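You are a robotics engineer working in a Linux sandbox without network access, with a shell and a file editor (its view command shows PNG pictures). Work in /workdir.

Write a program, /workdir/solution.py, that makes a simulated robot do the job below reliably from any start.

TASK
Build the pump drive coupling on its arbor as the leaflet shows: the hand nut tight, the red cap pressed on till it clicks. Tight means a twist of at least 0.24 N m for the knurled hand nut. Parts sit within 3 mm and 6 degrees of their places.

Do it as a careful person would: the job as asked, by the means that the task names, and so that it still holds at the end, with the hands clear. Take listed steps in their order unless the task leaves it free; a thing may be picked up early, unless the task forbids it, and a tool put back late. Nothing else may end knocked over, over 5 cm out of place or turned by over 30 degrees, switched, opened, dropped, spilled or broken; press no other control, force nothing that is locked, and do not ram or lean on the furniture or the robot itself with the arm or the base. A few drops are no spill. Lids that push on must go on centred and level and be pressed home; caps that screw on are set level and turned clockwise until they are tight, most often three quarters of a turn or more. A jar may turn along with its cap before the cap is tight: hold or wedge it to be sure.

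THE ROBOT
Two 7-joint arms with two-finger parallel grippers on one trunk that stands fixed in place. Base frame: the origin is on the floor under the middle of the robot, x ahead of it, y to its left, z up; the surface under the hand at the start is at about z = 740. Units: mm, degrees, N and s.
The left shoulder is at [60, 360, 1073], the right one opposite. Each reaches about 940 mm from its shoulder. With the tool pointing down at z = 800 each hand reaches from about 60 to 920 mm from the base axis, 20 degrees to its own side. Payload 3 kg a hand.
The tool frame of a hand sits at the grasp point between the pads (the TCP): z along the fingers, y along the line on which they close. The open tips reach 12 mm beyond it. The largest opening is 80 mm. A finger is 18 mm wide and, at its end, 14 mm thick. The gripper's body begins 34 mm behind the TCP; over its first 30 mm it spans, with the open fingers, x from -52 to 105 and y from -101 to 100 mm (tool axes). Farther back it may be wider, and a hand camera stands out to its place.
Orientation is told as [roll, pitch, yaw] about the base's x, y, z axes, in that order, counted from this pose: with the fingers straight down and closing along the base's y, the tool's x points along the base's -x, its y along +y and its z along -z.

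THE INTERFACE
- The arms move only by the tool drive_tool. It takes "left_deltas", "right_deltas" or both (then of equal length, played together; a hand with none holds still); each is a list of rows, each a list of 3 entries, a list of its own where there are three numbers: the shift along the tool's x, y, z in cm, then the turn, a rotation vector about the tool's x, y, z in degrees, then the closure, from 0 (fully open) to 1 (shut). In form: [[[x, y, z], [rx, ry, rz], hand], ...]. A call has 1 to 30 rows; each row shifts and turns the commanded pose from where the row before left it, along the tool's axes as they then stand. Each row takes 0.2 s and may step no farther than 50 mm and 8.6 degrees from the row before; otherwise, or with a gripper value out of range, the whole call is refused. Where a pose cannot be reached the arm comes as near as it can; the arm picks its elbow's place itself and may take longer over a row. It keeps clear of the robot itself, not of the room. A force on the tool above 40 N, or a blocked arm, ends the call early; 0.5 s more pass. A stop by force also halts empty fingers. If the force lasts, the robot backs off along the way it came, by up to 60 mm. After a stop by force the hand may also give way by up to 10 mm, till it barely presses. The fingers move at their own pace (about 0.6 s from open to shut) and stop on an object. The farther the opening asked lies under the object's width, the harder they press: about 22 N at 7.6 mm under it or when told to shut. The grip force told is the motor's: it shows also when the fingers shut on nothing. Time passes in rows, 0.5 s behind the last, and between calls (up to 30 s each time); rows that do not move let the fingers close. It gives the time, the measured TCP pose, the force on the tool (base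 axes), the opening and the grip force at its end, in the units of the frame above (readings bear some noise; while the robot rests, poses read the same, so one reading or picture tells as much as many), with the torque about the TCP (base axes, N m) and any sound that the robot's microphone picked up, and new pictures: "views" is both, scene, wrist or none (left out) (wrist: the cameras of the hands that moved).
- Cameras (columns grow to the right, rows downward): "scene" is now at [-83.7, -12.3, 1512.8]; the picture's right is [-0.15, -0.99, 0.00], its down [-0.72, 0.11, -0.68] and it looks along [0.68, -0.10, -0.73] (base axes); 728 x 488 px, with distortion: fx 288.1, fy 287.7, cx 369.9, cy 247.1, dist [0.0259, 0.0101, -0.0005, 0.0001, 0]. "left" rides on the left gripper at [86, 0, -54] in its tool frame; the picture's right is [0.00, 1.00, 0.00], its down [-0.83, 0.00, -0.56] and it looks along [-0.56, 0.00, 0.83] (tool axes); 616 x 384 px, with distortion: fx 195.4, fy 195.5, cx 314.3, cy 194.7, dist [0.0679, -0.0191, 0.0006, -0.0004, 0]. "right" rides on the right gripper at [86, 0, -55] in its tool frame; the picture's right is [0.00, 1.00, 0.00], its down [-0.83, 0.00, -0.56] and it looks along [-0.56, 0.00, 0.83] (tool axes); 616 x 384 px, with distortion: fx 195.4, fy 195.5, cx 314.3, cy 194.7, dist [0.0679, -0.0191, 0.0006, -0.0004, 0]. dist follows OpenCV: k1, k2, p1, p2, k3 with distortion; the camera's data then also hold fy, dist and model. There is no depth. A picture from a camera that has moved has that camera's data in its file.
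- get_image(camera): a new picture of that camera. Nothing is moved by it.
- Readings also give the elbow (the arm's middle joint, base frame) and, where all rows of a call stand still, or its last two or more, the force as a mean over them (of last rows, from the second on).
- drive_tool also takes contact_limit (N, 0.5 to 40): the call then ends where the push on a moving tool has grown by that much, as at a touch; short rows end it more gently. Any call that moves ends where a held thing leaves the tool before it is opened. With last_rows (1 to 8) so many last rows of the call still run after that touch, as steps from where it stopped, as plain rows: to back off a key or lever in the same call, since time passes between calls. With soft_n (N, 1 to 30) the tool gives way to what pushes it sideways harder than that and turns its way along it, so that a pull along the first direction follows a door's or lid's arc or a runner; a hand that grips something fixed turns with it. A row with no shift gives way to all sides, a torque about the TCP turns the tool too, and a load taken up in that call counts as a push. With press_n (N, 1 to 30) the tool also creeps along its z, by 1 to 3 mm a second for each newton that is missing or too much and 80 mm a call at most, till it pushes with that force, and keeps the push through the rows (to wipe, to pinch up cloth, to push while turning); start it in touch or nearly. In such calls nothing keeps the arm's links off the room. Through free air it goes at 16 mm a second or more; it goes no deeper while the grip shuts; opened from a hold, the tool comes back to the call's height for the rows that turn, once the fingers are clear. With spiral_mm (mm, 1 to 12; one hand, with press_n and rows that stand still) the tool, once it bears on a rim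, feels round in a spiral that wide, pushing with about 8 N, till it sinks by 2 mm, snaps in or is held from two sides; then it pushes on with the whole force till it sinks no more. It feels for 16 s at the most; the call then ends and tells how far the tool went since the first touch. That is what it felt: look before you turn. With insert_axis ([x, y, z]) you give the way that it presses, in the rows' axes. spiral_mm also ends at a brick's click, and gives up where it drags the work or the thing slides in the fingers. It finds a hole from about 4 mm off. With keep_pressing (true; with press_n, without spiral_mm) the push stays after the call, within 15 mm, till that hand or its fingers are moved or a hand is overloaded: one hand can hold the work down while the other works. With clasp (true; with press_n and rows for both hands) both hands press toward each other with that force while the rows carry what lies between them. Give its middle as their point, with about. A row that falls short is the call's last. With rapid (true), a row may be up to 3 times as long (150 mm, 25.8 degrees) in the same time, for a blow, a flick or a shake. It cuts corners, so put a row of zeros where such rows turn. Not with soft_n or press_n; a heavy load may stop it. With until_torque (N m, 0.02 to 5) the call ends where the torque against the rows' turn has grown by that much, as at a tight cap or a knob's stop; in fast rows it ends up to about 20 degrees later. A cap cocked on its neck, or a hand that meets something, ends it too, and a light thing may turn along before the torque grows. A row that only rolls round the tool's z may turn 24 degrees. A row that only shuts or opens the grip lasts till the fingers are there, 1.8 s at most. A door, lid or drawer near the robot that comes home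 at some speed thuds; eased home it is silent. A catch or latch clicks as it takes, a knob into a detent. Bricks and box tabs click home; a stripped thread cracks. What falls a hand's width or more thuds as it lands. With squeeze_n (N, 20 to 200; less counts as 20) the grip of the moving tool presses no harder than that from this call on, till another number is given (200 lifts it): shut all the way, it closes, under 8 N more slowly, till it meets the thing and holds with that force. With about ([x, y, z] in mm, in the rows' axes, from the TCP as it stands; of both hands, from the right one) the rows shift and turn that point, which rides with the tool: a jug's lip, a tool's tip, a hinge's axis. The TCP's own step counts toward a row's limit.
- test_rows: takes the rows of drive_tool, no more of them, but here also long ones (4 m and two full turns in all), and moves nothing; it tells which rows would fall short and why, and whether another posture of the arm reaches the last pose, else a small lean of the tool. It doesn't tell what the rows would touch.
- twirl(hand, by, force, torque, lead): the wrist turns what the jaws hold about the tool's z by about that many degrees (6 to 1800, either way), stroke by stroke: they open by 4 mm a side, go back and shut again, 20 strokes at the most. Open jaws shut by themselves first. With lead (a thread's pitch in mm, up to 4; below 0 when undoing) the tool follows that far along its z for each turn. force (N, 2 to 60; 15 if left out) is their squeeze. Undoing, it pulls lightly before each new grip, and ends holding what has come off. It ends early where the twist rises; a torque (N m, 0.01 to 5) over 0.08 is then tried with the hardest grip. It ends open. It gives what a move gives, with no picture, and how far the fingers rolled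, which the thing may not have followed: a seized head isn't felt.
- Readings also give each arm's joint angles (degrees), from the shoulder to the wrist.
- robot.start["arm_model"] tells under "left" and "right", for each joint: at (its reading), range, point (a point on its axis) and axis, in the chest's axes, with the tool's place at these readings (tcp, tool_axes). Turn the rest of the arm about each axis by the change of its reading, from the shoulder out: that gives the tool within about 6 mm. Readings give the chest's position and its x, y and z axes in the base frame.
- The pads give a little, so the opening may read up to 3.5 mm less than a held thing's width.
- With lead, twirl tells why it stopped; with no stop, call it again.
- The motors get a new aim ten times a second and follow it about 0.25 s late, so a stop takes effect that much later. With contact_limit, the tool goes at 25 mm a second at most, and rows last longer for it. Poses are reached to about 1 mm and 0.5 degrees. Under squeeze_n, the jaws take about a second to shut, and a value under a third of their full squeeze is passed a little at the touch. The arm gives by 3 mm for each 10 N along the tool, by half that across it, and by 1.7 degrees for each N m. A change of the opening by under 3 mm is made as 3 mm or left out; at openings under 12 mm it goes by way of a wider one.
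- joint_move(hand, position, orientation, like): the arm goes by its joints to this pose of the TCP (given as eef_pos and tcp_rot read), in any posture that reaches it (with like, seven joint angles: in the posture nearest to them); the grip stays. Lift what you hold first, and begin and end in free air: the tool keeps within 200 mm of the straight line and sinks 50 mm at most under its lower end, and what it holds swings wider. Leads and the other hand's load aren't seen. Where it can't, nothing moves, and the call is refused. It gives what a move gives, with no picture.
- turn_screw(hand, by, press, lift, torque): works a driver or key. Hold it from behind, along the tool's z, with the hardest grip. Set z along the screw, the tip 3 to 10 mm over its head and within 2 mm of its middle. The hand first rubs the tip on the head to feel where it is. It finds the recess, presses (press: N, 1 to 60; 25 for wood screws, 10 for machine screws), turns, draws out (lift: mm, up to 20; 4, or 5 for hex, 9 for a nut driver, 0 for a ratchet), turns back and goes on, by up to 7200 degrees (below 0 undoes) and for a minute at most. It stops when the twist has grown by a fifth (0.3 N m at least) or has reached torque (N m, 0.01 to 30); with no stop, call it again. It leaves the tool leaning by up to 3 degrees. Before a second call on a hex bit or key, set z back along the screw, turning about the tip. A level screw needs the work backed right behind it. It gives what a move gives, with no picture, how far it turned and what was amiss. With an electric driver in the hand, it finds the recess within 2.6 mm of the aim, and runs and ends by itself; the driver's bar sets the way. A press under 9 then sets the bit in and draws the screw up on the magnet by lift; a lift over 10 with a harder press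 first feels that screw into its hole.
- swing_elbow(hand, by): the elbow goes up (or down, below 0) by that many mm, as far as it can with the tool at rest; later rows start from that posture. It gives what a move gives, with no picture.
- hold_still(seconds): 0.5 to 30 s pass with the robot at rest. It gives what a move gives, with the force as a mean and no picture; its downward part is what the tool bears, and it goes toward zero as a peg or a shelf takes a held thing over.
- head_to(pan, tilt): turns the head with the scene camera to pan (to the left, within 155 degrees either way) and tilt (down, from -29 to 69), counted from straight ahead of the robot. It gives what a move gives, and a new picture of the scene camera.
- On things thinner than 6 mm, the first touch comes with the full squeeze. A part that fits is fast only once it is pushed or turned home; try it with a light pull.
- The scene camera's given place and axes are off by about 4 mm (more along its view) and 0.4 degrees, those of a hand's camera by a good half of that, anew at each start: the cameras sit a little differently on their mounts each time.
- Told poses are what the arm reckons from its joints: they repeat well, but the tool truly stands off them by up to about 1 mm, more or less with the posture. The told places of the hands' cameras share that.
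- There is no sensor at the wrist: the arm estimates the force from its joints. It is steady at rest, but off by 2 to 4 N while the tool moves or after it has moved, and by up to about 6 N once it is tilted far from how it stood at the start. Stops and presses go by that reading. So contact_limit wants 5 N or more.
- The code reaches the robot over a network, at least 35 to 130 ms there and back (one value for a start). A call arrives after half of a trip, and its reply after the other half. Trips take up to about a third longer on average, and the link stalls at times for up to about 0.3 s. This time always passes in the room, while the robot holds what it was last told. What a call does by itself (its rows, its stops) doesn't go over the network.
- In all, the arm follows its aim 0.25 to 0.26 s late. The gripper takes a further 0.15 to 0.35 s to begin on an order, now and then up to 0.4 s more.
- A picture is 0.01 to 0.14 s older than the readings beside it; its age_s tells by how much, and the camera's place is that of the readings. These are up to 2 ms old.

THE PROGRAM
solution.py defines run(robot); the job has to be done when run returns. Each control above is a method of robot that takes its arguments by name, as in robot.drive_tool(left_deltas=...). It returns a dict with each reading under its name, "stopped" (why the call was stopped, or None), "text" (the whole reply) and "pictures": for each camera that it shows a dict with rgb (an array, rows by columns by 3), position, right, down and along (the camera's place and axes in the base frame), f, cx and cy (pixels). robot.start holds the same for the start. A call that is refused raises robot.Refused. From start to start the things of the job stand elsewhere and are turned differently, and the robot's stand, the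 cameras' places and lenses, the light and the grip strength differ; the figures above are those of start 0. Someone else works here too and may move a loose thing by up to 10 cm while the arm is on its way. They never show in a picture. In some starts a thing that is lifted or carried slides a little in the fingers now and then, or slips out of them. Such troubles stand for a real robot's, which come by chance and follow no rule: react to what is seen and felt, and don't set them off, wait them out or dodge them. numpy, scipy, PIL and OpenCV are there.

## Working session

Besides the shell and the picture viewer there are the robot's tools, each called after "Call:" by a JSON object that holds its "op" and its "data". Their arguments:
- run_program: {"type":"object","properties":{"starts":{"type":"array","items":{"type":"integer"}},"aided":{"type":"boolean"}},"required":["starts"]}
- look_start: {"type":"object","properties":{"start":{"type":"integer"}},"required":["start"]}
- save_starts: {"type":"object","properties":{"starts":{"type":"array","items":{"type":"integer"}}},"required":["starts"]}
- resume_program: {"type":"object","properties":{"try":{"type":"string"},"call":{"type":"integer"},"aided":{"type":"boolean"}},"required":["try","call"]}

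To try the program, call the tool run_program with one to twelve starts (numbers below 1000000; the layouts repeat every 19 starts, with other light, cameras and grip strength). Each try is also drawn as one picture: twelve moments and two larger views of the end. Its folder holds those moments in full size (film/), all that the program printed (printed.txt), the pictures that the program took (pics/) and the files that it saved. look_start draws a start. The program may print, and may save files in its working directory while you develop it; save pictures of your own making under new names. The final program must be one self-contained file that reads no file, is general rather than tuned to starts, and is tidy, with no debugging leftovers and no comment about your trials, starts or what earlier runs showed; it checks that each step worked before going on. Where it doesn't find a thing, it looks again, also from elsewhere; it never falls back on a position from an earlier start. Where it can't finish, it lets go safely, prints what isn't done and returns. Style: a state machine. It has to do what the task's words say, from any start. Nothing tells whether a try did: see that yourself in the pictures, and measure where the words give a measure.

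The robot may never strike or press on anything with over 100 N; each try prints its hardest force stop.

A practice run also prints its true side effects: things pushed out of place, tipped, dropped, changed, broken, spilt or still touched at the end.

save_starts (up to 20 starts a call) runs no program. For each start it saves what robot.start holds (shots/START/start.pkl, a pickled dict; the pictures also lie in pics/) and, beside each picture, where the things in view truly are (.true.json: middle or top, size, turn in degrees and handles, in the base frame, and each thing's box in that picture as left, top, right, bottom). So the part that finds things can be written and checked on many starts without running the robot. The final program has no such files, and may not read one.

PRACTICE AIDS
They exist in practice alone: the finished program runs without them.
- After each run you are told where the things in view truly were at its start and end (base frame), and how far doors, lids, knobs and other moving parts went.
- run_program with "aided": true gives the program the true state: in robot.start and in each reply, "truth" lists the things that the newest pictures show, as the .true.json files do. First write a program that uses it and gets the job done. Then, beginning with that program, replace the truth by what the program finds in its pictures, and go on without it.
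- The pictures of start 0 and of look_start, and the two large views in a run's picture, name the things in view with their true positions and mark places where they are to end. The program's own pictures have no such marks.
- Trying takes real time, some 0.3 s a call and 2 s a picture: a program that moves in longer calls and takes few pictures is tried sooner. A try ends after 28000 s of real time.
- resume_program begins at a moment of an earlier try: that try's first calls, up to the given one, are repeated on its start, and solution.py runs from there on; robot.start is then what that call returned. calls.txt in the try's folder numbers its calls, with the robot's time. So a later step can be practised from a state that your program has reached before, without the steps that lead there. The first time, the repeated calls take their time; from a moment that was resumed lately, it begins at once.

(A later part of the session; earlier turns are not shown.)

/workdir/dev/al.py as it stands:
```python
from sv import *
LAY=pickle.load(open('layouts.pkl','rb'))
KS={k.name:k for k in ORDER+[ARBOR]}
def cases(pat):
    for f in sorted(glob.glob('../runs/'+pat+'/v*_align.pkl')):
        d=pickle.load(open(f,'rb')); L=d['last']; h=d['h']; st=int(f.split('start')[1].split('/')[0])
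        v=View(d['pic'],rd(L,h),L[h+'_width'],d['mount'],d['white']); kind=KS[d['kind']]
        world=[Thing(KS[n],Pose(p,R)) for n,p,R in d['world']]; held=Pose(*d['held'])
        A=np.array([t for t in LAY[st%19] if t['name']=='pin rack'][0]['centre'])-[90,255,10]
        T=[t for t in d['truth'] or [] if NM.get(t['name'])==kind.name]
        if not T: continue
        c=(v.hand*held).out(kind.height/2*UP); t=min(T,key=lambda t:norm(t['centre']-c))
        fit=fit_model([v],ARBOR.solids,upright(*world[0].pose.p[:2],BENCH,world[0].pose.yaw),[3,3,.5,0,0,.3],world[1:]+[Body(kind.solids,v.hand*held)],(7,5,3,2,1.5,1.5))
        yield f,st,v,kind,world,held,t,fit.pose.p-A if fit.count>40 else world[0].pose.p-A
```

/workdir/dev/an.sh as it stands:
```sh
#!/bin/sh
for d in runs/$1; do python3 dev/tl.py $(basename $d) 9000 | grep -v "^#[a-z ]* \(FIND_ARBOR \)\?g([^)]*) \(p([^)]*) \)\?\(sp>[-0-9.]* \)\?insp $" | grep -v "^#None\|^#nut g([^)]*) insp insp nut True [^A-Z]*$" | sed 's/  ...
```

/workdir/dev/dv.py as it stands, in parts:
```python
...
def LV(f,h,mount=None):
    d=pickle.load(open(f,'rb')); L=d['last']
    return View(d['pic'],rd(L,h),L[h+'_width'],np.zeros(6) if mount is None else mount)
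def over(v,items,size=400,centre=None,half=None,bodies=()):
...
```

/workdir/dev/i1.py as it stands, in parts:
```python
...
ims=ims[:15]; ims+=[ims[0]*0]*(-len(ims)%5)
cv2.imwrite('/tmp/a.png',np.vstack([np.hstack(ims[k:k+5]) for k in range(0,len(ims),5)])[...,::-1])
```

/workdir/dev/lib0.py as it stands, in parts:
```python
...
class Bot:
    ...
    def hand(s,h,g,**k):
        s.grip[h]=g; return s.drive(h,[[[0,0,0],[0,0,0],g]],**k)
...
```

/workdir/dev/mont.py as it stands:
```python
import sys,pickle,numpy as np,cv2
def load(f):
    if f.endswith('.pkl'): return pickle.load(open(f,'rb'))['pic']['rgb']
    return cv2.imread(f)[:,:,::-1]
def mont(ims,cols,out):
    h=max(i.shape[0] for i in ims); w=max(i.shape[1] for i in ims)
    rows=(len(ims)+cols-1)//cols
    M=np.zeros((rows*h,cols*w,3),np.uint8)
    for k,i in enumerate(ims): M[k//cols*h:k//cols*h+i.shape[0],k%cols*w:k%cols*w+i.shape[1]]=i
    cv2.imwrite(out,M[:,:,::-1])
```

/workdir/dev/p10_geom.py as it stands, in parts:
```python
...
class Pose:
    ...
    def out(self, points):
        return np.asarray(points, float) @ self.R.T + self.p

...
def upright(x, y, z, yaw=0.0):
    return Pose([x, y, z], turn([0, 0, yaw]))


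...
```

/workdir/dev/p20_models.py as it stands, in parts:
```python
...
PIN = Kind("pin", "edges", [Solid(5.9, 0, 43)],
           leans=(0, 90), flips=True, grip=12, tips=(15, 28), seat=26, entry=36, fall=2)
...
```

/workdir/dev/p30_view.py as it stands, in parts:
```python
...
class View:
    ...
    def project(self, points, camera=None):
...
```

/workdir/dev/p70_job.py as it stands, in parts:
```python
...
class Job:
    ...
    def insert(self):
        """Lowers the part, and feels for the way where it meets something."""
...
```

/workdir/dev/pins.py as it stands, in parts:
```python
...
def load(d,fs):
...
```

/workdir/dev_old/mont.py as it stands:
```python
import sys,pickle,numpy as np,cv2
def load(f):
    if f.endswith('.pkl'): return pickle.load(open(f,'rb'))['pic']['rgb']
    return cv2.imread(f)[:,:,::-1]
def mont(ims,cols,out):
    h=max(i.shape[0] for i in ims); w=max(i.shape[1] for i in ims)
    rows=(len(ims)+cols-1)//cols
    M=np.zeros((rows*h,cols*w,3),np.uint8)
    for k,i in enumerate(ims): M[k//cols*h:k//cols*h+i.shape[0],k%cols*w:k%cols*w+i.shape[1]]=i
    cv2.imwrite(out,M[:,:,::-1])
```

Call:
{"op": "run_program", "data": {"starts": [78,55,50,61,84,85,86,87], "aided": true}}

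```text
start 78: the program ran to its end; ended at 916 s after 389 calls; force stops 0; side effects: none; picture: runs/039_start78/film.png
truly, at the start (base frame, mm): drive pin middle [757.0, 47.0, 762.0], turned 89.0 degrees; coupling bush middle [680.0, -341.0, 757.0], turned -133.0 degrees; drive pin middle [756.0, 13.0, 762.0], turned -37.0 degrees; coupling bush middle [573.0, -290.0, 757.0], turned -111.0 degrees; drive pin middle [570.0, 137.0, 762.0], turned 133.0 degrees; coupling bush middle [789.0, -252.0, 757.0], turned 0.0 degrees; drive pin middle [788.0, 124.0, 762.0], turned -86.0 degrees; coupling bush middle [783.0, -379.0, 757.0], turned -70.0 degrees; square-bore drive hub middle [836.0, 267.0, 753.0], turned -60.0 degrees; spacer collar middle [590.0, 83.0, 745.0], turned -165.0 degrees; pump-side hub middle [428.0, -91.0, 756.0], turned -134.0 degrees; thrust washer middle [501.0, -370.0, 754.0], turned -60.0 degrees; knurled hand nut middle [658.0, -278.0, 748.0], turned 156.0 degrees; thread guard cap middle [454.0, 85.0, 747.0], turned 34.0 degrees; washer stand middle [501.0, -370.0, 746.0], turned -60.0 degrees; pin rack middle [725.0, 190.0, 750.0], turned -90.0 degrees
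truly, at the end (base frame, mm): drive pin middle [609.0, -91.0, 788.0], turned 144.0 degrees; coupling bush middle [661.0, -91.0, 793.0], turned 127.0 degrees; drive pin middle [661.0, -91.0, 788.0], turned 65.0 degrees; coupling bush middle [661.0, -39.0, 793.0], turned -120.0 degrees; drive pin middle [661.0, -39.0, 788.0], turned 63.0 degrees; coupling bush middle [609.0, -91.0, 793.0], turned 165.0 degrees; drive pin middle [609.0, -39.0, 788.0], turned -148.0 degrees; coupling bush middle [609.0, -39.0, 793.0], turned -50.0 degrees; square-bore drive hub middle [635.0, -65.0, 777.0], turned 90.0 degrees; spacer collar middle [635.0, -65.0, 795.0], turned 178.0 degrees; pump-side hub middle [635.0, -65.0, 816.0], turned -90.0 degrees; thrust washer middle [635.0, -65.0, 834.0], turned 13.0 degrees; knurled hand nut middle [635.0, -65.0, 844.0], turned 113.0 degrees; thread guard cap middle [635.0, -65.0, 863.0], turned 20.0 degrees
The coupling is built.

start 55: the program ran to its end; ended at 1068 s after 479 calls; force stops 0; side effects: none; picture: runs/039_start55/film.png
truly, at the start (base frame, mm): drive pin middle [638.0, 253.0, 762.0], turned 82.0 degrees; coupling bush middle [685.0, -204.0, 757.0], turned -152.0 degrees; drive pin middle [720.0, -44.0, 762.0], turned 178.0 degrees; coupling bush middle [777.0, -192.0, 757.0], turned -64.0 degrees; drive pin middle [763.0, 58.0, 762.0], turned 113.0 degrees; coupling bush middle [456.0, 131.0, 757.0], turned 170.0 degrees; drive pin middle [752.0, 125.0, 762.0], turned 115.0 degrees; coupling bush middle [764.0, -352.0, 757.0], turned 166.0 degrees; square-bore drive hub middle [376.0, 245.0, 753.0], turned 165.0 degrees; spacer collar middle [798.0, 336.0, 745.0], turned -65.0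 degrees; pump-side hub middle [617.0, -72.0, 756.0], turned 11.0 degrees; thrust washer middle [536.0, -203.0, 754.0], turned -123.0 degrees; knurled hand nut middle [834.0, -305.0, 748.0], turned -22.0 degrees; thread guard cap middle [767.0, 182.0, 747.0], turned -9.0 degrees; pin rack middle [725.0, 340.0, 750.0], turned -90.0 degrees; washer stand middle [536.0, -203.0, 746.0], turned -123.0 degrees
truly, at the end (base frame, mm): coupling bush middle [661.0, 112.0, 793.0], turned 60.0 degrees; drive pin middle [608.0, 111.0, 788.0], turned 168.0 degrees; coupling bush middle [609.0, 59.0, 793.0], turned -14.0 degrees; drive pin middle [609.0, 59.0, 788.0], turned 113.0 degrees; coupling bush middle [662.0, 60.0, 793.0], turned 180.0 degrees; drive pin middle [660.0, 112.0, 788.0], turned -75.0 degrees; coupling bush middle [608.0, 111.0, 793.0], turned -149.0 degrees; square-bore drive hub middle [635.0, 85.0, 777.0], turned 91.0 degrees; pump-side hub middle [635.0, 85.0, 816.0], turned 90.0 degrees; thrust washer middle [635.0, 86.0, 834.0], turned -162.0 degrees; knurled hand nut middle [635.0, 85.0, 844.0], turned -77.0 degrees; thread guard cap middle [635.0, 85.0, 863.0], turned -74.0 degrees
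The pump hub has slipped out of the fingers; looking for it.
The nut has slipped out of the fingers; looking for it.
A move ended early; planning anew.
The coupling is built.

start 50: the program ran to its end; ended at 917 s after 421 calls; force stops 0; side effects: none; picture: runs/039_start50/film.png
truly, at the start (base frame, mm): drive pin middle [530.0, 138.0, 762.0], turned 31.0 degrees; coupling bush middle [769.0, 13.0, 757.0], turned -113.0 degrees; drive pin middle [663.0, 320.0, 762.0], turned 141.0 degrees; coupling bush middle [706.0, -284.0, 757.0], turned 126.0 degrees; drive pin middle [669.0, -104.0, 762.0], turned -137.0 degrees; coupling bush middle [883.0, -339.0, 757.0], turned -160.0 degrees; drive pin middle [770.0, 335.0, 762.0], turned -8.0 degrees; coupling bush middle [781.0, -288.0, 757.0], turned -108.0 degrees; square-bore drive hub middle [466.0, 15.0, 753.0], turned 65.0 degrees; spacer collar middle [840.0, 254.0, 745.0], turned 27.0 degrees; pump-side hub middle [602.0, -198.0, 756.0], turned 31.0 degrees; thrust washer middle [506.0, -327.0, 754.0], turned -68.0 degrees; knurled hand nut middle [735.0, -152.0, 748.0], turned -122.0 degrees; thread guard cap middle [648.0, 149.0, 747.0], turned 102.0 degrees; pin rack middle [725.0, 240.0, 750.0], turned -90.0 degrees; washer stand middle [506.0, -327.0, 746.0], turned -68.0 degrees
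truly, at the end (base frame, mm): drive pin middle [661.0, 11.0, 788.0], turned 130.0 degrees; coupling bush middle [609.0, -41.0, 793.0], turned -78.0 degrees; coupling bush middle [661.0, -41.0, 793.0], turned 65.0 degrees; drive pin middle [661.0, -41.0, 788.0], turned 103.0 degrees; coupling bush middle [609.0, 11.0, 793.0], turned -158.0 degrees; drive pin middle [609.0, 11.0, 788.0], turned -89.0 degrees; coupling bush middle [661.0, 11.0, 793.0], turned 161.0 degrees; square-bore drive hub middle [635.0, -15.0, 777.0], turned 90.0 degrees; pump-side hub middle [635.0, -15.0, 816.0], turned -180.0 degrees; thrust washer middle [635.0, -16.0, 834.0], turned 16.0 degrees; knurled hand nut middle [635.0, -15.0, 844.0], turned -103.0 degrees; thread guard cap middle [635.0, -15.0, 863.0], turned 118.0 degrees
The bush has slipped out of the fingers; looking for it.
The coupling is built.

start 61: the program ran to its end; ended at 774 s after 350 calls; force stops 0; side effects: none; picture: runs/039_start61/film.png
truly, at the start (base frame, mm): drive pin middle [719.0, 180.0, 762.0], turned -37.0 degrees; coupling bush middle [572.0, -118.0, 757.0], turned -76.0 degrees; drive pin middle [750.0, 131.0, 762.0], turned 53.0 degrees; coupling bush middle [539.0, -266.0, 757.0], turned 163.0 degrees; drive pin middle [658.0, 387.0, 762.0], turned 76.0 degrees; coupling bush middle [757.0, 24.0, 757.0], turned 164.0 degrees; drive pin middle [504.0, 196.0, 762.0], turned 38.0 degrees; coupling bush middle [673.0, -108.0, 757.0], turned -180.0 degrees; square-bore drive hub middle [424.0, 341.0, 753.0], turned 13.0 degrees; spacer collar middle [664.0, 475.0, 745.0], turned 152.0 degrees; pump-side hub middle [449.0, 70.0, 756.0], turned 163.0 degrees; thrust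 washer middle [649.0, -250.0, 754.0], turned -92.0 degrees; knurled hand nut middle [499.0, -75.0, 748.0], turned 156.0 degrees; thread guard cap middle [668.0, 344.0, 747.0], turned 13.0 degrees; washer stand middle [649.0, -250.0, 746.0], turned -92.0 degrees; pin rack middle [725.0, 340.0, 750.0], turned -90.0 degrees
truly, at the end (base frame, mm): drive pin middle [609.0, 58.0, 788.0], turned -88.0 degrees; coupling bush middle [662.0, 59.0, 793.0], turned -17.0 degrees; drive pin middle [608.0, 111.0, 788.0], turned -137.0 degrees; coupling bush middle [608.0, 111.0, 793.0], turned -123.0 degrees; drive pin middle [660.0, 112.0, 788.0], turned 154.0 degrees; coupling bush middle [609.0, 59.0, 793.0], turned 164.0 degrees; coupling bush middle [660.0, 112.0, 793.0], turned 35.0 degrees; square-bore drive hub middle [635.0, 85.0, 777.0], turned 1.0 degrees; pump-side hub middle [635.0, 85.0, 816.0], turned -180.0 degrees; thrust washer middle [635.0, 84.0, 834.0], turned -18.0 degrees; knurled hand nut middle [635.0, 85.0, 844.0], turned 70.0 degrees; thread guard cap middle [635.0, 85.0, 863.0], turned -42.0 degrees
The coupling is built.

start 84: the program ran to its end; ended at 943 s after 401 calls; force stops 0; side effects: none; picture: runs/039_start84/film.png
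truly, at the start (base frame, mm): drive pin middle [892.0, 210.0, 762.0], turned 112.0 degrees; coupling bush middle [781.0, -26.0, 757.0], turned -125.0 degrees; drive pin middle [674.0, 109.0, 762.0], turned -8.0 degrees; coupling bush middle [725.0, -19.0, 757.0], turned 39.0 degrees; drive pin middle [516.0, 275.0, 762.0], turned -106.0 degrees; coupling bush middle [494.0, -100.0, 757.0], turned 15.0 degrees; drive pin middle [628.0, 92.0, 762.0], turned -161.0 degrees; coupling bush middle [688.0, -462.0, 757.0], turned 98.0 degrees; square-bore drive hub middle [488.0, 143.0, 753.0], turned 108.0 degrees; spacer collar middle [539.0, -23.0, 745.0], turned 11.0 degrees; pump-side hub middle [694.0, -284.0, 756.0], turned 29.0 degrees; thrust washer middle [487.0, -377.0, 754.0], turned -53.0 degrees; knurled hand nut middle [512.0, -218.0, 748.0], turned -158.0 degrees; thread guard cap middle [592.0, 87.0, 747.0], turned 140.0 degrees; washer stand middle [487.0, -377.0, 746.0], turned -53.0 degrees; pin rack middle [725.0, 190.0, 750.0], turned -90.0 degrees
truly, at the end (base frame, mm): drive pin middle [608.0, -39.0, 788.0], turned 94.0 degrees; coupling bush middle [609.0, -39.0, 793.0], turned -142.0 degrees; coupling bush middle [609.0, -91.0, 793.0], turned 109.0 degrees; drive pin middle [610.0, -91.0, 788.0], turned -168.0 degrees; coupling bush middle [662.0, -91.0, 793.0], turned -70.0 degrees; drive pin middle [661.0, -38.0, 788.0], turned 69.0 degrees; coupling bush middle [661.0, -38.0, 793.0], turned 90.0 degrees; square-bore drive hub middle [635.0, -65.0, 777.0], turned 1.0 degrees; pump-side hub middle [635.0, -65.0, 816.0], turned 90.0 degrees; thrust washer middle [635.0, -65.0, 834.0], turned 12.0 degrees; knurled hand nut middle [635.0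, -65.0, 844.0], turned 100.0 degrees; thread guard cap middle [635.0, -65.0, 863.0], turned 133.0 degrees
The nut could not be taken where it was seen; looking again.
The coupling is built.

start 85: the program ran to its end; ended at 994 s after 425 calls; force stops 0; side effects: none; picture: runs/039_start85/film.png
truly, at the start (base frame, mm): drive pin middle [635.0, 257.0, 762.0], turned -137.0 degrees; coupling bush middle [770.0, -59.0, 757.0], turned -99.0 degrees; drive pin middle [645.0, 210.0, 762.0], turned -146.0 degrees; coupling bush middle [647.0, -369.0, 757.0], turned 47.0 degrees; drive pin middle [773.0, 110.0, 762.0], turned 70.0 degrees; coupling bush middle [857.0, -341.0, 757.0], turned 39.0 degrees; drive pin middle [730.0, 118.0, 762.0], turned 138.0 degrees; coupling bush middle [574.0, -292.0, 757.0], turned -18.0 degrees; square-bore drive hub middle [549.0, 430.0, 753.0], turned 69.0 degrees; spacer collar middle [488.0, 125.0, 745.0], turned -130.0 degrees; pump-side hub middle [465.0, -83.0, 756.0], turned -135.0 degrees; thrust washer middle [675.0, -261.0, 754.0], turned -116.0 degrees; knurled hand nut middle [824.0, -173.0, 748.0], turned -64.0 degrees; thread guard cap middle [807.0, 381.0, 747.0], turned 99.0 degrees; washer stand middle [675.0, -261.0, 746.0], turned -116.0 degrees; pin rack middle [725.0, 340.0, 750.0], turned -90.0 degrees
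truly, at the end (base frame, mm): drive pin middle [661.0, 112.0, 788.0], turned -49.0 degrees; coupling bush middle [661.0, 112.0, 793.0], turned 114.0 degrees; drive pin middle [662.0, 60.0, 788.0], turned -146.0 degrees; coupling bush middle [609.0, 111.0, 793.0], turned 154.0 degrees; drive pin middle [371.0, 19.0, 746.0], turned 44.0 degrees; coupling bush middle [610.0, 59.0, 793.0], turned 98.0 degrees; drive pin middle [610.0, 59.0, 788.0], turned 125.0 degrees; coupling bush middle [662.0, 59.0, 793.0], turned -127.0 degrees; square-bore drive hub middle [635.0, 85.0, 777.0], turned 1.0 degrees; pump-side hub middle [635.0, 85.0, 816.0], turned -89.0 degrees; thrust washer middle [635.0, 85.0, 834.0], turned 17.0 degrees; knurled hand nut middle [635.0, 85.0, 844.0], turned -104.0 degrees; thread guard cap middle [635.0, 85.0, 863.0], turned -154.0 degrees
The nut could not be taken where it was seen; looking again.
The coupling is built.

start 86: the program ran to its end; ended at 791 s after 360 calls; force stops 0; side effects: none; picture: runs/039_start86/film.png
truly, at the start (base frame, mm): drive pin middle [584.0, 212.0, 762.0], turned 166.0 degrees; coupling bush middle [544.0, -479.0, 757.0], turned -148.0 degrees; drive pin middle [460.0, 114.0, 762.0], turned 124.0 degrees; coupling bush middle [765.0, -174.0, 757.0], turned -26.0 degrees; drive pin middle [768.0, -44.0, 762.0], turned -138.0 degrees; coupling bush middle [760.0, -410.0, 757.0], turned 132.0 degrees; drive pin middle [608.0, 61.0, 762.0], turned 136.0 degrees; coupling bush middle [735.0, -467.0, 757.0], turned 122.0 degrees; square-bore drive hub middle [471.0, -72.0, 753.0], turned -95.0 degrees; spacer collar middle [538.0, 191.0, 745.0], turned -89.0 degrees; pump-side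 hub middle [678.0, -283.0, 756.0], turned -162.0 degrees; thrust washer middle [610.0, -447.0, 754.0], turned -91.0 degrees; knurled hand nut middle [565.0, -254.0, 748.0], turned 36.0 degrees; thread guard cap middle [498.0, 274.0, 747.0], turned -100.0 degrees; inlet dust cap middle [565.0, 460.0, 748.0], turned -90.0 degrees; inlet dust cap middle [625.0, 460.0, 748.0], turned -90.0 degrees
truly, at the end (base frame, mm): drive pin middle [610.0, -88.0, 788.0], turned 16.0 degrees; coupling bush middle [661.0, -90.0, 793.0], turned -119.0 degrees; drive pin middle [660.0, -142.0, 788.0], turned 4.0 degrees; coupling bush middle [608.0, -141.0, 793.0], turned 151.0 degrees; coupling bush middle [609.0, -88.0, 793.0], turned 131.0 degrees; drive pin middle [662.0, -90.0, 788.0], turned 98.0 degrees; coupling bush middle [661.0, -142.0, 793.0], turned 40.0 degrees; square-bore drive hub middle [635.0, -115.0, 777.0], turned -92.0 degrees; pump-side hub middle [635.0, -115.0, 816.0], turned 179.0 degrees; thrust washer middle [635.0, -116.0, 834.0], turned -17.0 degrees; knurled hand nut middle [635.0, -115.0, 844.0], turned -33.0 degrees; thread guard cap middle [635.0, -115.0, 863.0], turned 169.0 degrees
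The coupling is built.

start 87: the program ran to its end; ended at 1293 s after 575 calls; force stops 0; side effects: none; picture: runs/039_start87/film.png
truly, at the start (base frame, mm): drive pin middle [704.0, -29.0, 762.0], turned 41.0 degrees; coupling bush middle [769.0, -357.0, 757.0], turned 140.0 degrees; drive pin middle [470.0, 168.0, 762.0], turned 115.0 degrees; coupling bush middle [488.0, -398.0, 757.0], turned -65.0 degrees; drive pin middle [479.0, 120.0, 762.0], turned 13.0 degrees; coupling bush middle [548.0, -100.0, 757.0], turned -122.0 degrees; drive pin middle [743.0, -39.0, 762.0], turned -3.0 degrees; coupling bush middle [634.0, -130.0, 757.0], turned -106.0 degrees; square-bore drive hub middle [612.0, 173.0, 753.0], turned -67.0 degrees; spacer collar middle [536.0, 298.0, 745.0], turned -18.0 degrees; pump-side hub middle [701.0, -240.0, 756.0], turned 91.0 degrees; thrust washer middle [600.0, -324.0, 754.0], turned -89.0 degrees; knurled hand nut middle [706.0, -382.0, 748.0], turned 7.0 degrees; thread guard cap middle [447.0, -50.0, 747.0], turned -125.0 degrees; pin rack middle [725.0, 240.0, 750.0], turned -90.0 degrees; washer stand middle [600.0, -324.0, 746.0], turned -89.0 degrees
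truly, at the end (base frame, mm): drive pin middle [608.0, -40.0, 788.0], turned 109.0 degrees; coupling bush middle [610.0, 12.0, 793.0], turned 98.0 degrees; coupling bush middle [661.0, -41.0, 793.0], turned 70.0 degrees; drive pin middle [662.0, 11.0, 788.0], turned 111.0 degrees; coupling bush middle [608.0, -40.0, 793.0], turned 60.0 degrees; drive pin middle [610.0, 12.0, 788.0], turned -14.0 degrees; coupling bush middle [662.0, 11.0, 793.0], turned -149.0 degrees; square-bore drive hub middle [635.0, -15.0, 777.0], turned -92.0 degrees; spacer collar middle [635.0, -15.0, 795.0], turned -125.0 degrees; pump-side hub middle [635.0, -14.0, 816.0], turned 89.0 degrees; thrust washer middle [635.0, -15.0, 834.0], turned 15.0 degrees; knurled hand nut middle [635.0, -15.0, 844.0], turned -36.0 degrees; thread guard cap middle [635.0, -15.0, 863.0], turned -129.0 degrees
The collar has slipped out of the fingers; looking for it.
The collar has slipped out of the fingers; looking for it.
The bush has slipped out of the fingers; looking for it.
The bush has slipped out of the fingers; looking for it.
The coupling is built.
```

```bash
cd /workdir; dev/an.sh '039_start85' 700; awk '/STATE choose pin/{c++} c>=1' runs/039_start85/log.txt | awk '/STATE choose bush/{exit} {print}' | grep -v "   nb\|TEST" | cut -c1-230 | head -110
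```

```text
039_start85 
#pin g(r y200 t30 c24) p(t30) ih([23.24 -0.93 6.66] -32.94 0.77 32 err [-6.6 8.3 2.6] tilt 0) sp>17.9 sp>6.9 sp>5.5 ih([1.63 -0.84 -8.37] -0.12 0.91 15 err [-3.5 6.1 -10.6] tilt 16) insp 
#nut g(r y60 t0 c8) close(0.29 e[4.5, -5.7, -0.1]) MISS SURVEY s(0.58 e1 t0) T(pin [371, 19, 746] 90) STUDY st(l0 0.57 e[1.2 1.4 -0.1] t0) g(r y60 t0 c9) insp insp nut True [-0.02 -0.05 96.37] 0.78 err [1.2 0.5 0.4] tilt 0 
#cap g(l y-205 t38 c87) g(l y-195 t38 c93) p(t38) off [-0.1 -1.1 -4.6] 4.87 insp 
STATE choose pin 163.4
  untwist [-14.8  -2.3  13.3  90.5   0.6  91.5  -1.3]
  grasp left [644.5  210.04 768.91] -60.0 15 o 34.0 tip 15 0.0 0 0 sk 0.0 cost 8.01 q3 13.3
STATE approach pin 171.8
   pic 76
   pic 78
  close [0.32 0.73 0.  ] 0.0 0.85 65 err [-0.6 -0.9 -0.5] tilt 0
STATE grip pin 179.4
  width 11.2 held [-7.58  0.   27.69]
STATE carry pin 184.1
  put -60 14.9 0.0 cost 5.91
STATE align pin 187.9
   pic 85
  register [ 0.31 -0.03 -0.41] 0.84 239
  inhand [ 0.47 -0.55 -0.67] -0.2 0.93 27 err [-0.2 -0.7 -1.2] tilt 0
  host [-0.03  0.1   0.24] 0.23 0.91 251
STATE insert pin 195.3
  down -0.6 [ 2.7 -2.6  3.8] [ 0.09 -0.39]
STATE release pin 198.0
STATE inspect pin 201.4
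   pic 90
  register [-0.09 -0.25 -0.2 ] 0.88 257
  inspect [-0.18  0.07 -0.81] -0.0 0.67 27 err [-0.5 -1.3 -1.6] tilt 0
STATE choose pin 201.4
  grasp left [634.05 256.65 768.9 ] -60.0 15 o 34.0 tip 15 0.0 0 0 sk 0.0 cost 8.69 q3 20.5
STATE approach pin 201.4
   pic 93
   pic 95
  close [ 0.16  0.51 -0.02] 0.0 0.79 65 err [-0.7 -1.2 -0.5] tilt 0
STATE grip pin 208.9
  width 11.2 held [-7.66  0.   28.11]
STATE carry pin 213.6
  put 30 15.2 0.0 cost 6.38
STATE align pin 219.2
   pic 102
  register [0.4  0.57 0.31] 0.85 266
  inhand [-0.21 -0.29 -0.47] -0.22 0.91 33 err [ 0.5  0.2 -0.8] tilt 0
  host [-0.07  0.32  0.17] -0.03 0.87 218
STATE insert pin 226.5
  down -0.6 [1.4 0.  2.9] [ 0.77 -0.07]
STATE release pin 229.2
STATE inspect pin 232.2
   pic 107
  register [-0.05 -0.4   0.03] 0.85 248
  inspect [-0.11  0.17 -0.16] 0.0 0.82 40 err [-0.3 -0.4 -0.6] tilt 0
STATE choose pin 232.2
  grasp left [729.87 116.87 768.92] -140.0 15 o 34.0 tip 15 0.0 0 0 sk 0.0 cost 10.23 q3 13.6
STATE approach pin 232.2
   pic 111
   pic 113
  close [0.5  0.26 0.02] 0.0 0.94 65 err [-1.  -0.6 -0.5] tilt 0
STATE grip pin 243.9
  width 11.2 held [-7.76  0.   27.83]
STATE carry pin 248.7
  put -150 14.8 0.0 cost 6.62
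STATE align pin 252.6
   pic 120
  register [-0.39  0.12 -0.05] 0.84 271
  inhand [ 0.76 -0.16 -0.77] -0.26 0.92 34 err [-2.1 -0.6 -1.1] tilt 1
  host [ 0.06 -0.04  0.11] -0.44 0.93 188
STATE insert pin 259.9
  down -0.7 [-0.8 -1.   5.2] [ 0.13 -0.45]
STATE release pin 262.5
STATE inspect pin 265.7
   pic 125
  register [-0.12  0.24 -0.02] 0.83 250
  inspect [ 0.58 -0.51 -0.6 ] -0.0 0.88 40 err [-1.4 -0.1 -1.1] tilt 0
STATE choose pin 265.7
  grasp right [773.74 108.42 782.89] 200.0 30 o 34.0 tip 28 0.0 0 0 sk 0.0 cost 23.86 q3 16.3
STATE approach pin 96.4
   pic 131
   pic 133
  close [-0.14  3.39  0.  ] 0.0 0.64 55 err [ 0.6  1.8 -0.5] tilt 0
STATE grip pin 284.8
  width 10.8 held [-21.83   0.    36.59]
STATE carry pin 289.7
  put 135 30.2 0.0 cost 3.83
STATE align pin 294.3
   pic 140
  register [-0.25  0.43 -0.19] 0.86 232
  doubt [-16.75  -0.83 -17.51] 0.74
   pic 142
  inhand [23.24 -0.93  6.66] -32.94 0.77 32 err [-6.6  8.3  2.6] tilt 0
  host [ 0.21 -0.12 -0.1 ] 0.0 0.91 97
STATE insert pin 307.7
   [144] stopped in row 30 (right hand): F changed by as much as was asked; ..
  down 27.8 [ 1.7 -1.1 -1.3] [-1.21  1.09]
   [145] stopped in row 3 (right hand): F changed by as much as was asked; ..
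  down 27.7 [ 1.9  0.  -2.5] [-1.3   1.18]
   [146] the right tool went since the first touch: [-4.0, -0.4, -9.8] | stopped in row 5 (right hand): it sank and bears again, or is held from two sides; the commanded pose is now the measured one
  spiral 17.9 [ 1.  -2.1 -1. ] [-4.76  0.82]
   [147] stopped in row 3 (right hand): F changed by as much as was asked; ..
  down 17.5 [ 1.5 -0.6 -0.5] [-5.1   1.26]
   [148] the right tool went since the first touch: [-1.8, 1.5, -10.6] | stopped in row 5 (right hand): it sank and bears again, or is held from two sides; the commanded pose is now the measured one
  spiral 6.9 [ 2.9 -1.8  0.7] [-6.39  2.14]
   [149] stopped in row 3 (right hand): F changed by as much as was asked; ..
  down 7.0 [ 3.5 -1.5  1. ] [-6.39  2.65]
   [150] the right tool went since the first touch: [1.3, 0.8, -1.4]
  spiral 5.5 [2.6 1.3 4. ] [-4.73  3.78]
   [151] stopped in row 3 (right hand): F changed by as much as was asked; ..
  down 5.4 [ 1.5  1.9 -0.8] [-5.8   2.81]
STATE align pin 350.4
   pic 153
  register [-0.26  0.61  0.04] 0.87 179
  doubt [-9.17 -0.91  3.2 ] 0.72
   pic 155
  inhand [ 1.63 -0.84 -8.37] -0.12 0.91 15 err [ -3.5   6.1 -10.6] tilt 16
  host [ 0.39 -0.52 -0.04] 0.0 0.89 89
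STATE insert pin 355.7
   [157] stopped in row 28 (right hand): F changed by as much as was asked; ..
```

```bash
cd /workdir; awk '/STATE insert pin 355.7/{c=1} c' runs/039_start85/log.txt | grep -v "   nb\|TEST" | cut -c1-230 | head -90 | grep -v "STATE approach\|STATE grip\|width\|STATE carry\|STATE release"; ls runs/039_start85/v1[3-9]* | xargs -n1 basename | tr '\n' ' '; cat dev/dv.py | head -40
```

```text
STATE insert pin 355.7
   [157] stopped in row 28 (right hand): F changed by as much as was asked; ..
  down 10.5 [ 2.3 -1.  -0.6] [0.3  0.38]
   [158] stopped in row 8 (right hand): F changed by as much as was asked; ..
  down -0.4 [-0.2 -1.4 -1.5] [-0.33  0.61]
STATE inspect pin 367.4
   pic 161
  register [-0.09 -0.04 -0.21] 0.92 163
   pic 166
   pic 169
   pic 172
   pic 175
  register [-0.15 -0.08  0.46] 0.94 288
  register [ 0.52 -0.69 -0.21] 0.93 194
  register [ 0.52  0.74 -0.1 ] 0.94 238
  register [-0.28 -0.18 -0.18] 0.69 279
  inspect [-0.64  0.38 -0.03] -0.0 0.5 16 err [-51.5   1.6  -0.4] tilt 0
STATE choose bush 400.6
  grasp right [ 575.57 -291.04  762.91] 50.0 15 o 45.0 tip 9 0.0 0 0 sk 0.0 cost 14.35 q3 -6.5
   pic 179
   pic 181
  close [-0.04  0.    0.01] 0.0 0.9 100 err [ 2.1  1.9 -0.5] tilt 0
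  put -60 15.2 4.0 cost 11.96
STATE align bush 426.0
   pic 188
  register [ 0.69 -0.96  0.02] 0.85 232
  inhand [-2.18  1.66  0.12] -0.13 0.74 82 err [ 1.5  0.3 -0.7] tilt 0
  host [0. 0. 0.] 0.0 0.0 0
STATE insert bush 432.4
  down 4.2 [ 1.7 -0.6 -0.4] [0.06 0.16]
STATE inspect bush 439.8
   pic 193
  register [-0.07  0.04 -0.01] 0.87 246
  inspect [0.59 0.68 0.2 ] -0.0 0.97 33 err [ 1.2  1.2 -0.2] tilt 0
STATE choose bush 439.8
  grasp left [770.13 -57.99 763.88] -170.0 30 o 45.0 tip 9 0.0 0 0 sk 0.0 cost 15.47 q3 -7.8
   pic 197
   pic 199
  close [0.5  0.21 0.05] 0.0 0.96 93 err [-0.9  0.3 -0.5] tilt 0
  put 45 30.0 8.0 cost 4.95
STATE align bush 471.4
   pic 207
  register [-0.22 -0.11  0.25] 0.84 203
  inhand [-1.57 -0.09 -0.49] 0.09 0.78 85 err [ 0.  -0.4 -1.2] tilt 0
  host [0. 0. 0.] 0.0 0.0 0
STATE insert bush 477.6
  down 9.4 [ 0.5 -2.2  1.1] [0.39 0.59]
STATE inspect bush 484.5
   pic 212
  register [0.17 0.08 0.12] 0.92 228
  inspect [ 0.32 -0.86  1.39] 0.0 0.93 56 err [-1.  -1.1  1.2] tilt 0
STATE choose bush 484.5
  grasp right [ 648.8  -368.19  762.91] 40.0 15 o 45.0 tip 9 0.0 0 0 sk 0.0 cost 8.89 q3 -11.3
   pic 216
   pic 218
  close [0.23 0.16 0.03] 0.0 0.89 100 err [ 1.9  1.1 -0.5] tilt 0
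  put 150 15.1 0.0 cost 6.41
STATE align bush 507.7
   pic 225
  register [ 0.12 -0.04  0.17] 0.85 232
  inhand [-2.33 -1.35 -0.03] -0.03 0.75 97 err [ 0.3  1.4 -1.1] tilt 0
  host [0.01 0.02 0.  ] 0.0 0.14 15
STATE insert bush 513.9
  down -0.7 [ 1.1 -0.3  0.4] [-0.72  0.48]
STATE inspect bush 521.5
   pic 230
  register [-0.25  0.32 -0.01] 0.83 242
  inspect [ 0.77 -0.06  0.42] 0.0 0.97 62 err [1.9 1.4 0.2] tilt 0
STATE choose bush 521.5
  grasp right [ 858.99 -339.95  762.92] 150.0 15 o 45.0 tip 9 0.0 0 0 sk 0.0 cost 16.86 q3 11.3
   pic 233
   pic 235
  close [-0.06 -0.55 -0.01] 0.0 0.89 100 err [ 0.8  1.5 -0.5] tilt 0
v131_r_.pkl v133_r_.pkl v140_r_align.pkl v142_r_clear.pkl v153_r_align.pkl v155_r_clear.pkl v161_r_.pkl v166_l_.pkl v169_l_.pkl v172_l_.pkl v175_l_.pkl v179_r_.pkl v181_r_.pkl v188_r_align.pkl v193_r_.pkl v197_l_.pkl v199_l_.pkl import glob,pickle,sys,os,json
sys.path.insert(0,'/workdir/dev')
from mont import mont
for f in sorted(glob.glob('/workdir/dev/p[0-9][0-9]_*.py')): exec(compile(open(f).read(),f,'exec'))
def rd(L,h): return Pose(L[h+'_eef_pos'],Rotation.from_euler('xyz',L[h+'_tcp_rot'],degrees=True).as_matrix()@FINGERS_DOWN)
def LV(f,h,mount=None):
    d=pickle.load(open(f,'rb')); L=d['last']
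    return View(d['pic'],rd(L,h),L[h+'_width'],np.zeros(6) if mount is None else mount)
def over(v,items,size=400,centre=None,half=None,bodies=()):
    px=[v.edge_points(s,p,bodies)[1] for s,p in items]; px=np.vstack(px) if px else np.zeros((0,2))
    if centre is None: 
        centre=(px.max(0)+px.min(0))/2 if len(px) else v.size/2
    if half is None: half=np.ptp(px,axis=0).max()/2+10 if len(px) else 190
    k=size/2/half; M=np.array([[-k,0,size/2+k*centre[0]],[0,-k,size/2+k*centre[1]]])
    im=cv2.warpAffine(v.rgb.astype(np.uint8),M,(size,size),flags=cv2.INTER_CUBIC)
    for q in px@M[:,:2].T+M[:,2]: cv2.circle(im,(int(q[0]*8),int(q[1]*8)),8,(0,255,0),-1,cv2.LINE_AA,3)
    return im
np.set_printoptions(precision=2,suppress=True,linewidth=200)
def note(*a): pass
```

```bash
cd /workdir; cat > /tmp/a.py <<'E'
import sys; sys.path.insert(0,'/workdir/dev')
from dv import *
ims=[]
for f in ['v133_r_','v140_r_align','v142_r_clear','v153_r_align','v155_r_clear','v161_r_','v166_l_','v169_l_','v172_l_','v175_l_']:
    d=pickle.load(open(f'/workdir/runs/039_start85/{f}.pkl','rb'))
    v=LV(f'/workdir/runs/039_start85/{f}.pkl',d['h'],d.get('mount'))
    pins=[(t['centre'],t['tilt']) for t in d['truth'] if t['name']=='drive pin']
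    print(f,pins)
    c=v.project(np.array([609,111,790.])) if f[1:4] not in('133','142','155') else v.project(v.hand.out([0,0,15]))
    im=over(v,[(PIN.solids,upright(609,111,766))] if int(f[1:4])>160 else [],320,c,60)
    cv2.putText(im,f,(4,14),0,0.5,(255,0,255),1); ims.append(im)
cv2.imwrite('/tmp/a.png',np.vstack([np.hstack(ims[:5]),np.hstack(ims[5:])])[...,::-1])
E
python3 /tmp/a.py; cat dev/i1.py
```

```text
v133_r_ [([660.0, 112.0, 788.0], 0), ([662.0, 60.0, 788.0], 0), ([773.0, 110.0, 762.0], 0), ([610.0, 58.0, 788.0], 0)]
v140_r_align [([660.0, 112.0, 788.0], 0), ([662.0, 60.0, 788.0], 0), ([609.0, 113.0, 811.0], 0), ([610.0, 58.0, 788.0], 0)]
v142_r_clear [([660.0, 112.0, 788.0], 0), ([662.0, 60.0, 788.0], 0), ([608.0, 113.0, 881.0], 0), ([610.0, 58.0, 788.0], 0)]
v153_r_align [([661.0, 111.0, 788.0], 0), ([661.0, 59.0, 788.0], 0), ([613.0, 106.0, 802.0], 16), ([610.0, 59.0, 788.0], 0)]
v155_r_clear [([661.0, 111.0, 788.0], 0), ([661.0, 59.0, 788.0], 0), ([614.0, 108.0, 874.0], 16), ([610.0, 59.0, 788.0], 0)]
v161_r_ [([661.0, 111.0, 788.0], 0), ([661.0, 59.0, 788.0], 0), ([376.0, 24.0, 746.0], 90), ([610.0, 59.0, 788.0], 0)]
v166_l_ [([661.0, 111.0, 788.0], 0), ([661.0, 59.0, 788.0], 0), ([371.0, 19.0, 746.0], 90), ([610.0, 59.0, 788.0], 0)]
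v169_l_ [([661.0, 111.0, 788.0], 0), ([661.0, 59.0, 788.0], 0), ([371.0, 19.0, 746.0], 90), ([610.0, 59.0, 788.0], 0)]
v172_l_ [([661.0, 111.0, 788.0], 0), ([661.0, 59.0, 788.0], 0), ([371.0, 19.0, 746.0], 90), ([610.0, 59.0, 788.0], 0)]
v175_l_ [([661.0, 111.0, 788.0], 0), ([661.0, 59.0, 788.0], 0), ([371.0, 19.0, 746.0], 90), ([610.0, 59.0, 788.0], 0)]
from al import *
import re
rows=[];ims=[]
for pat in sys.argv[1:]:
  for f,st,v,kind,world,held,t,off in cases(pat):
    if kind is not PIN: continue
    fit=find_in_hand(v,kind,held,world); c=kind.middle(v.hand*fit.pose)-off*[1,1,0]; n=kind.middle(v.hand*held)-off*[1,1,0]
    e=c-t['centre']; e0=n-t['centre']
    rows.append([*e,*e0,fit.support,fit.count])
    if abs(e[2])>4 or abs(e0[2])>4:
        print(f[8:],e,e0,round(fit.support,2),fit.count,t['tilt'])
        ims.append(over(v,[(kind.solids,v.hand*fit.pose)],240,v.project(np.array(t['centre'])-5*UP),60,world))
print(len(rows),np.percentile(np.abs(rows),[50,90],axis=0))
ims=ims[:15]; ims+=[ims[0]*0]*(-len(ims)%5)
cv2.imwrite('/tmp/a.png',np.vstack([np.hstack(ims[k:k+5]) for k in range(0,len(ims),5)])[...,::-1])
```

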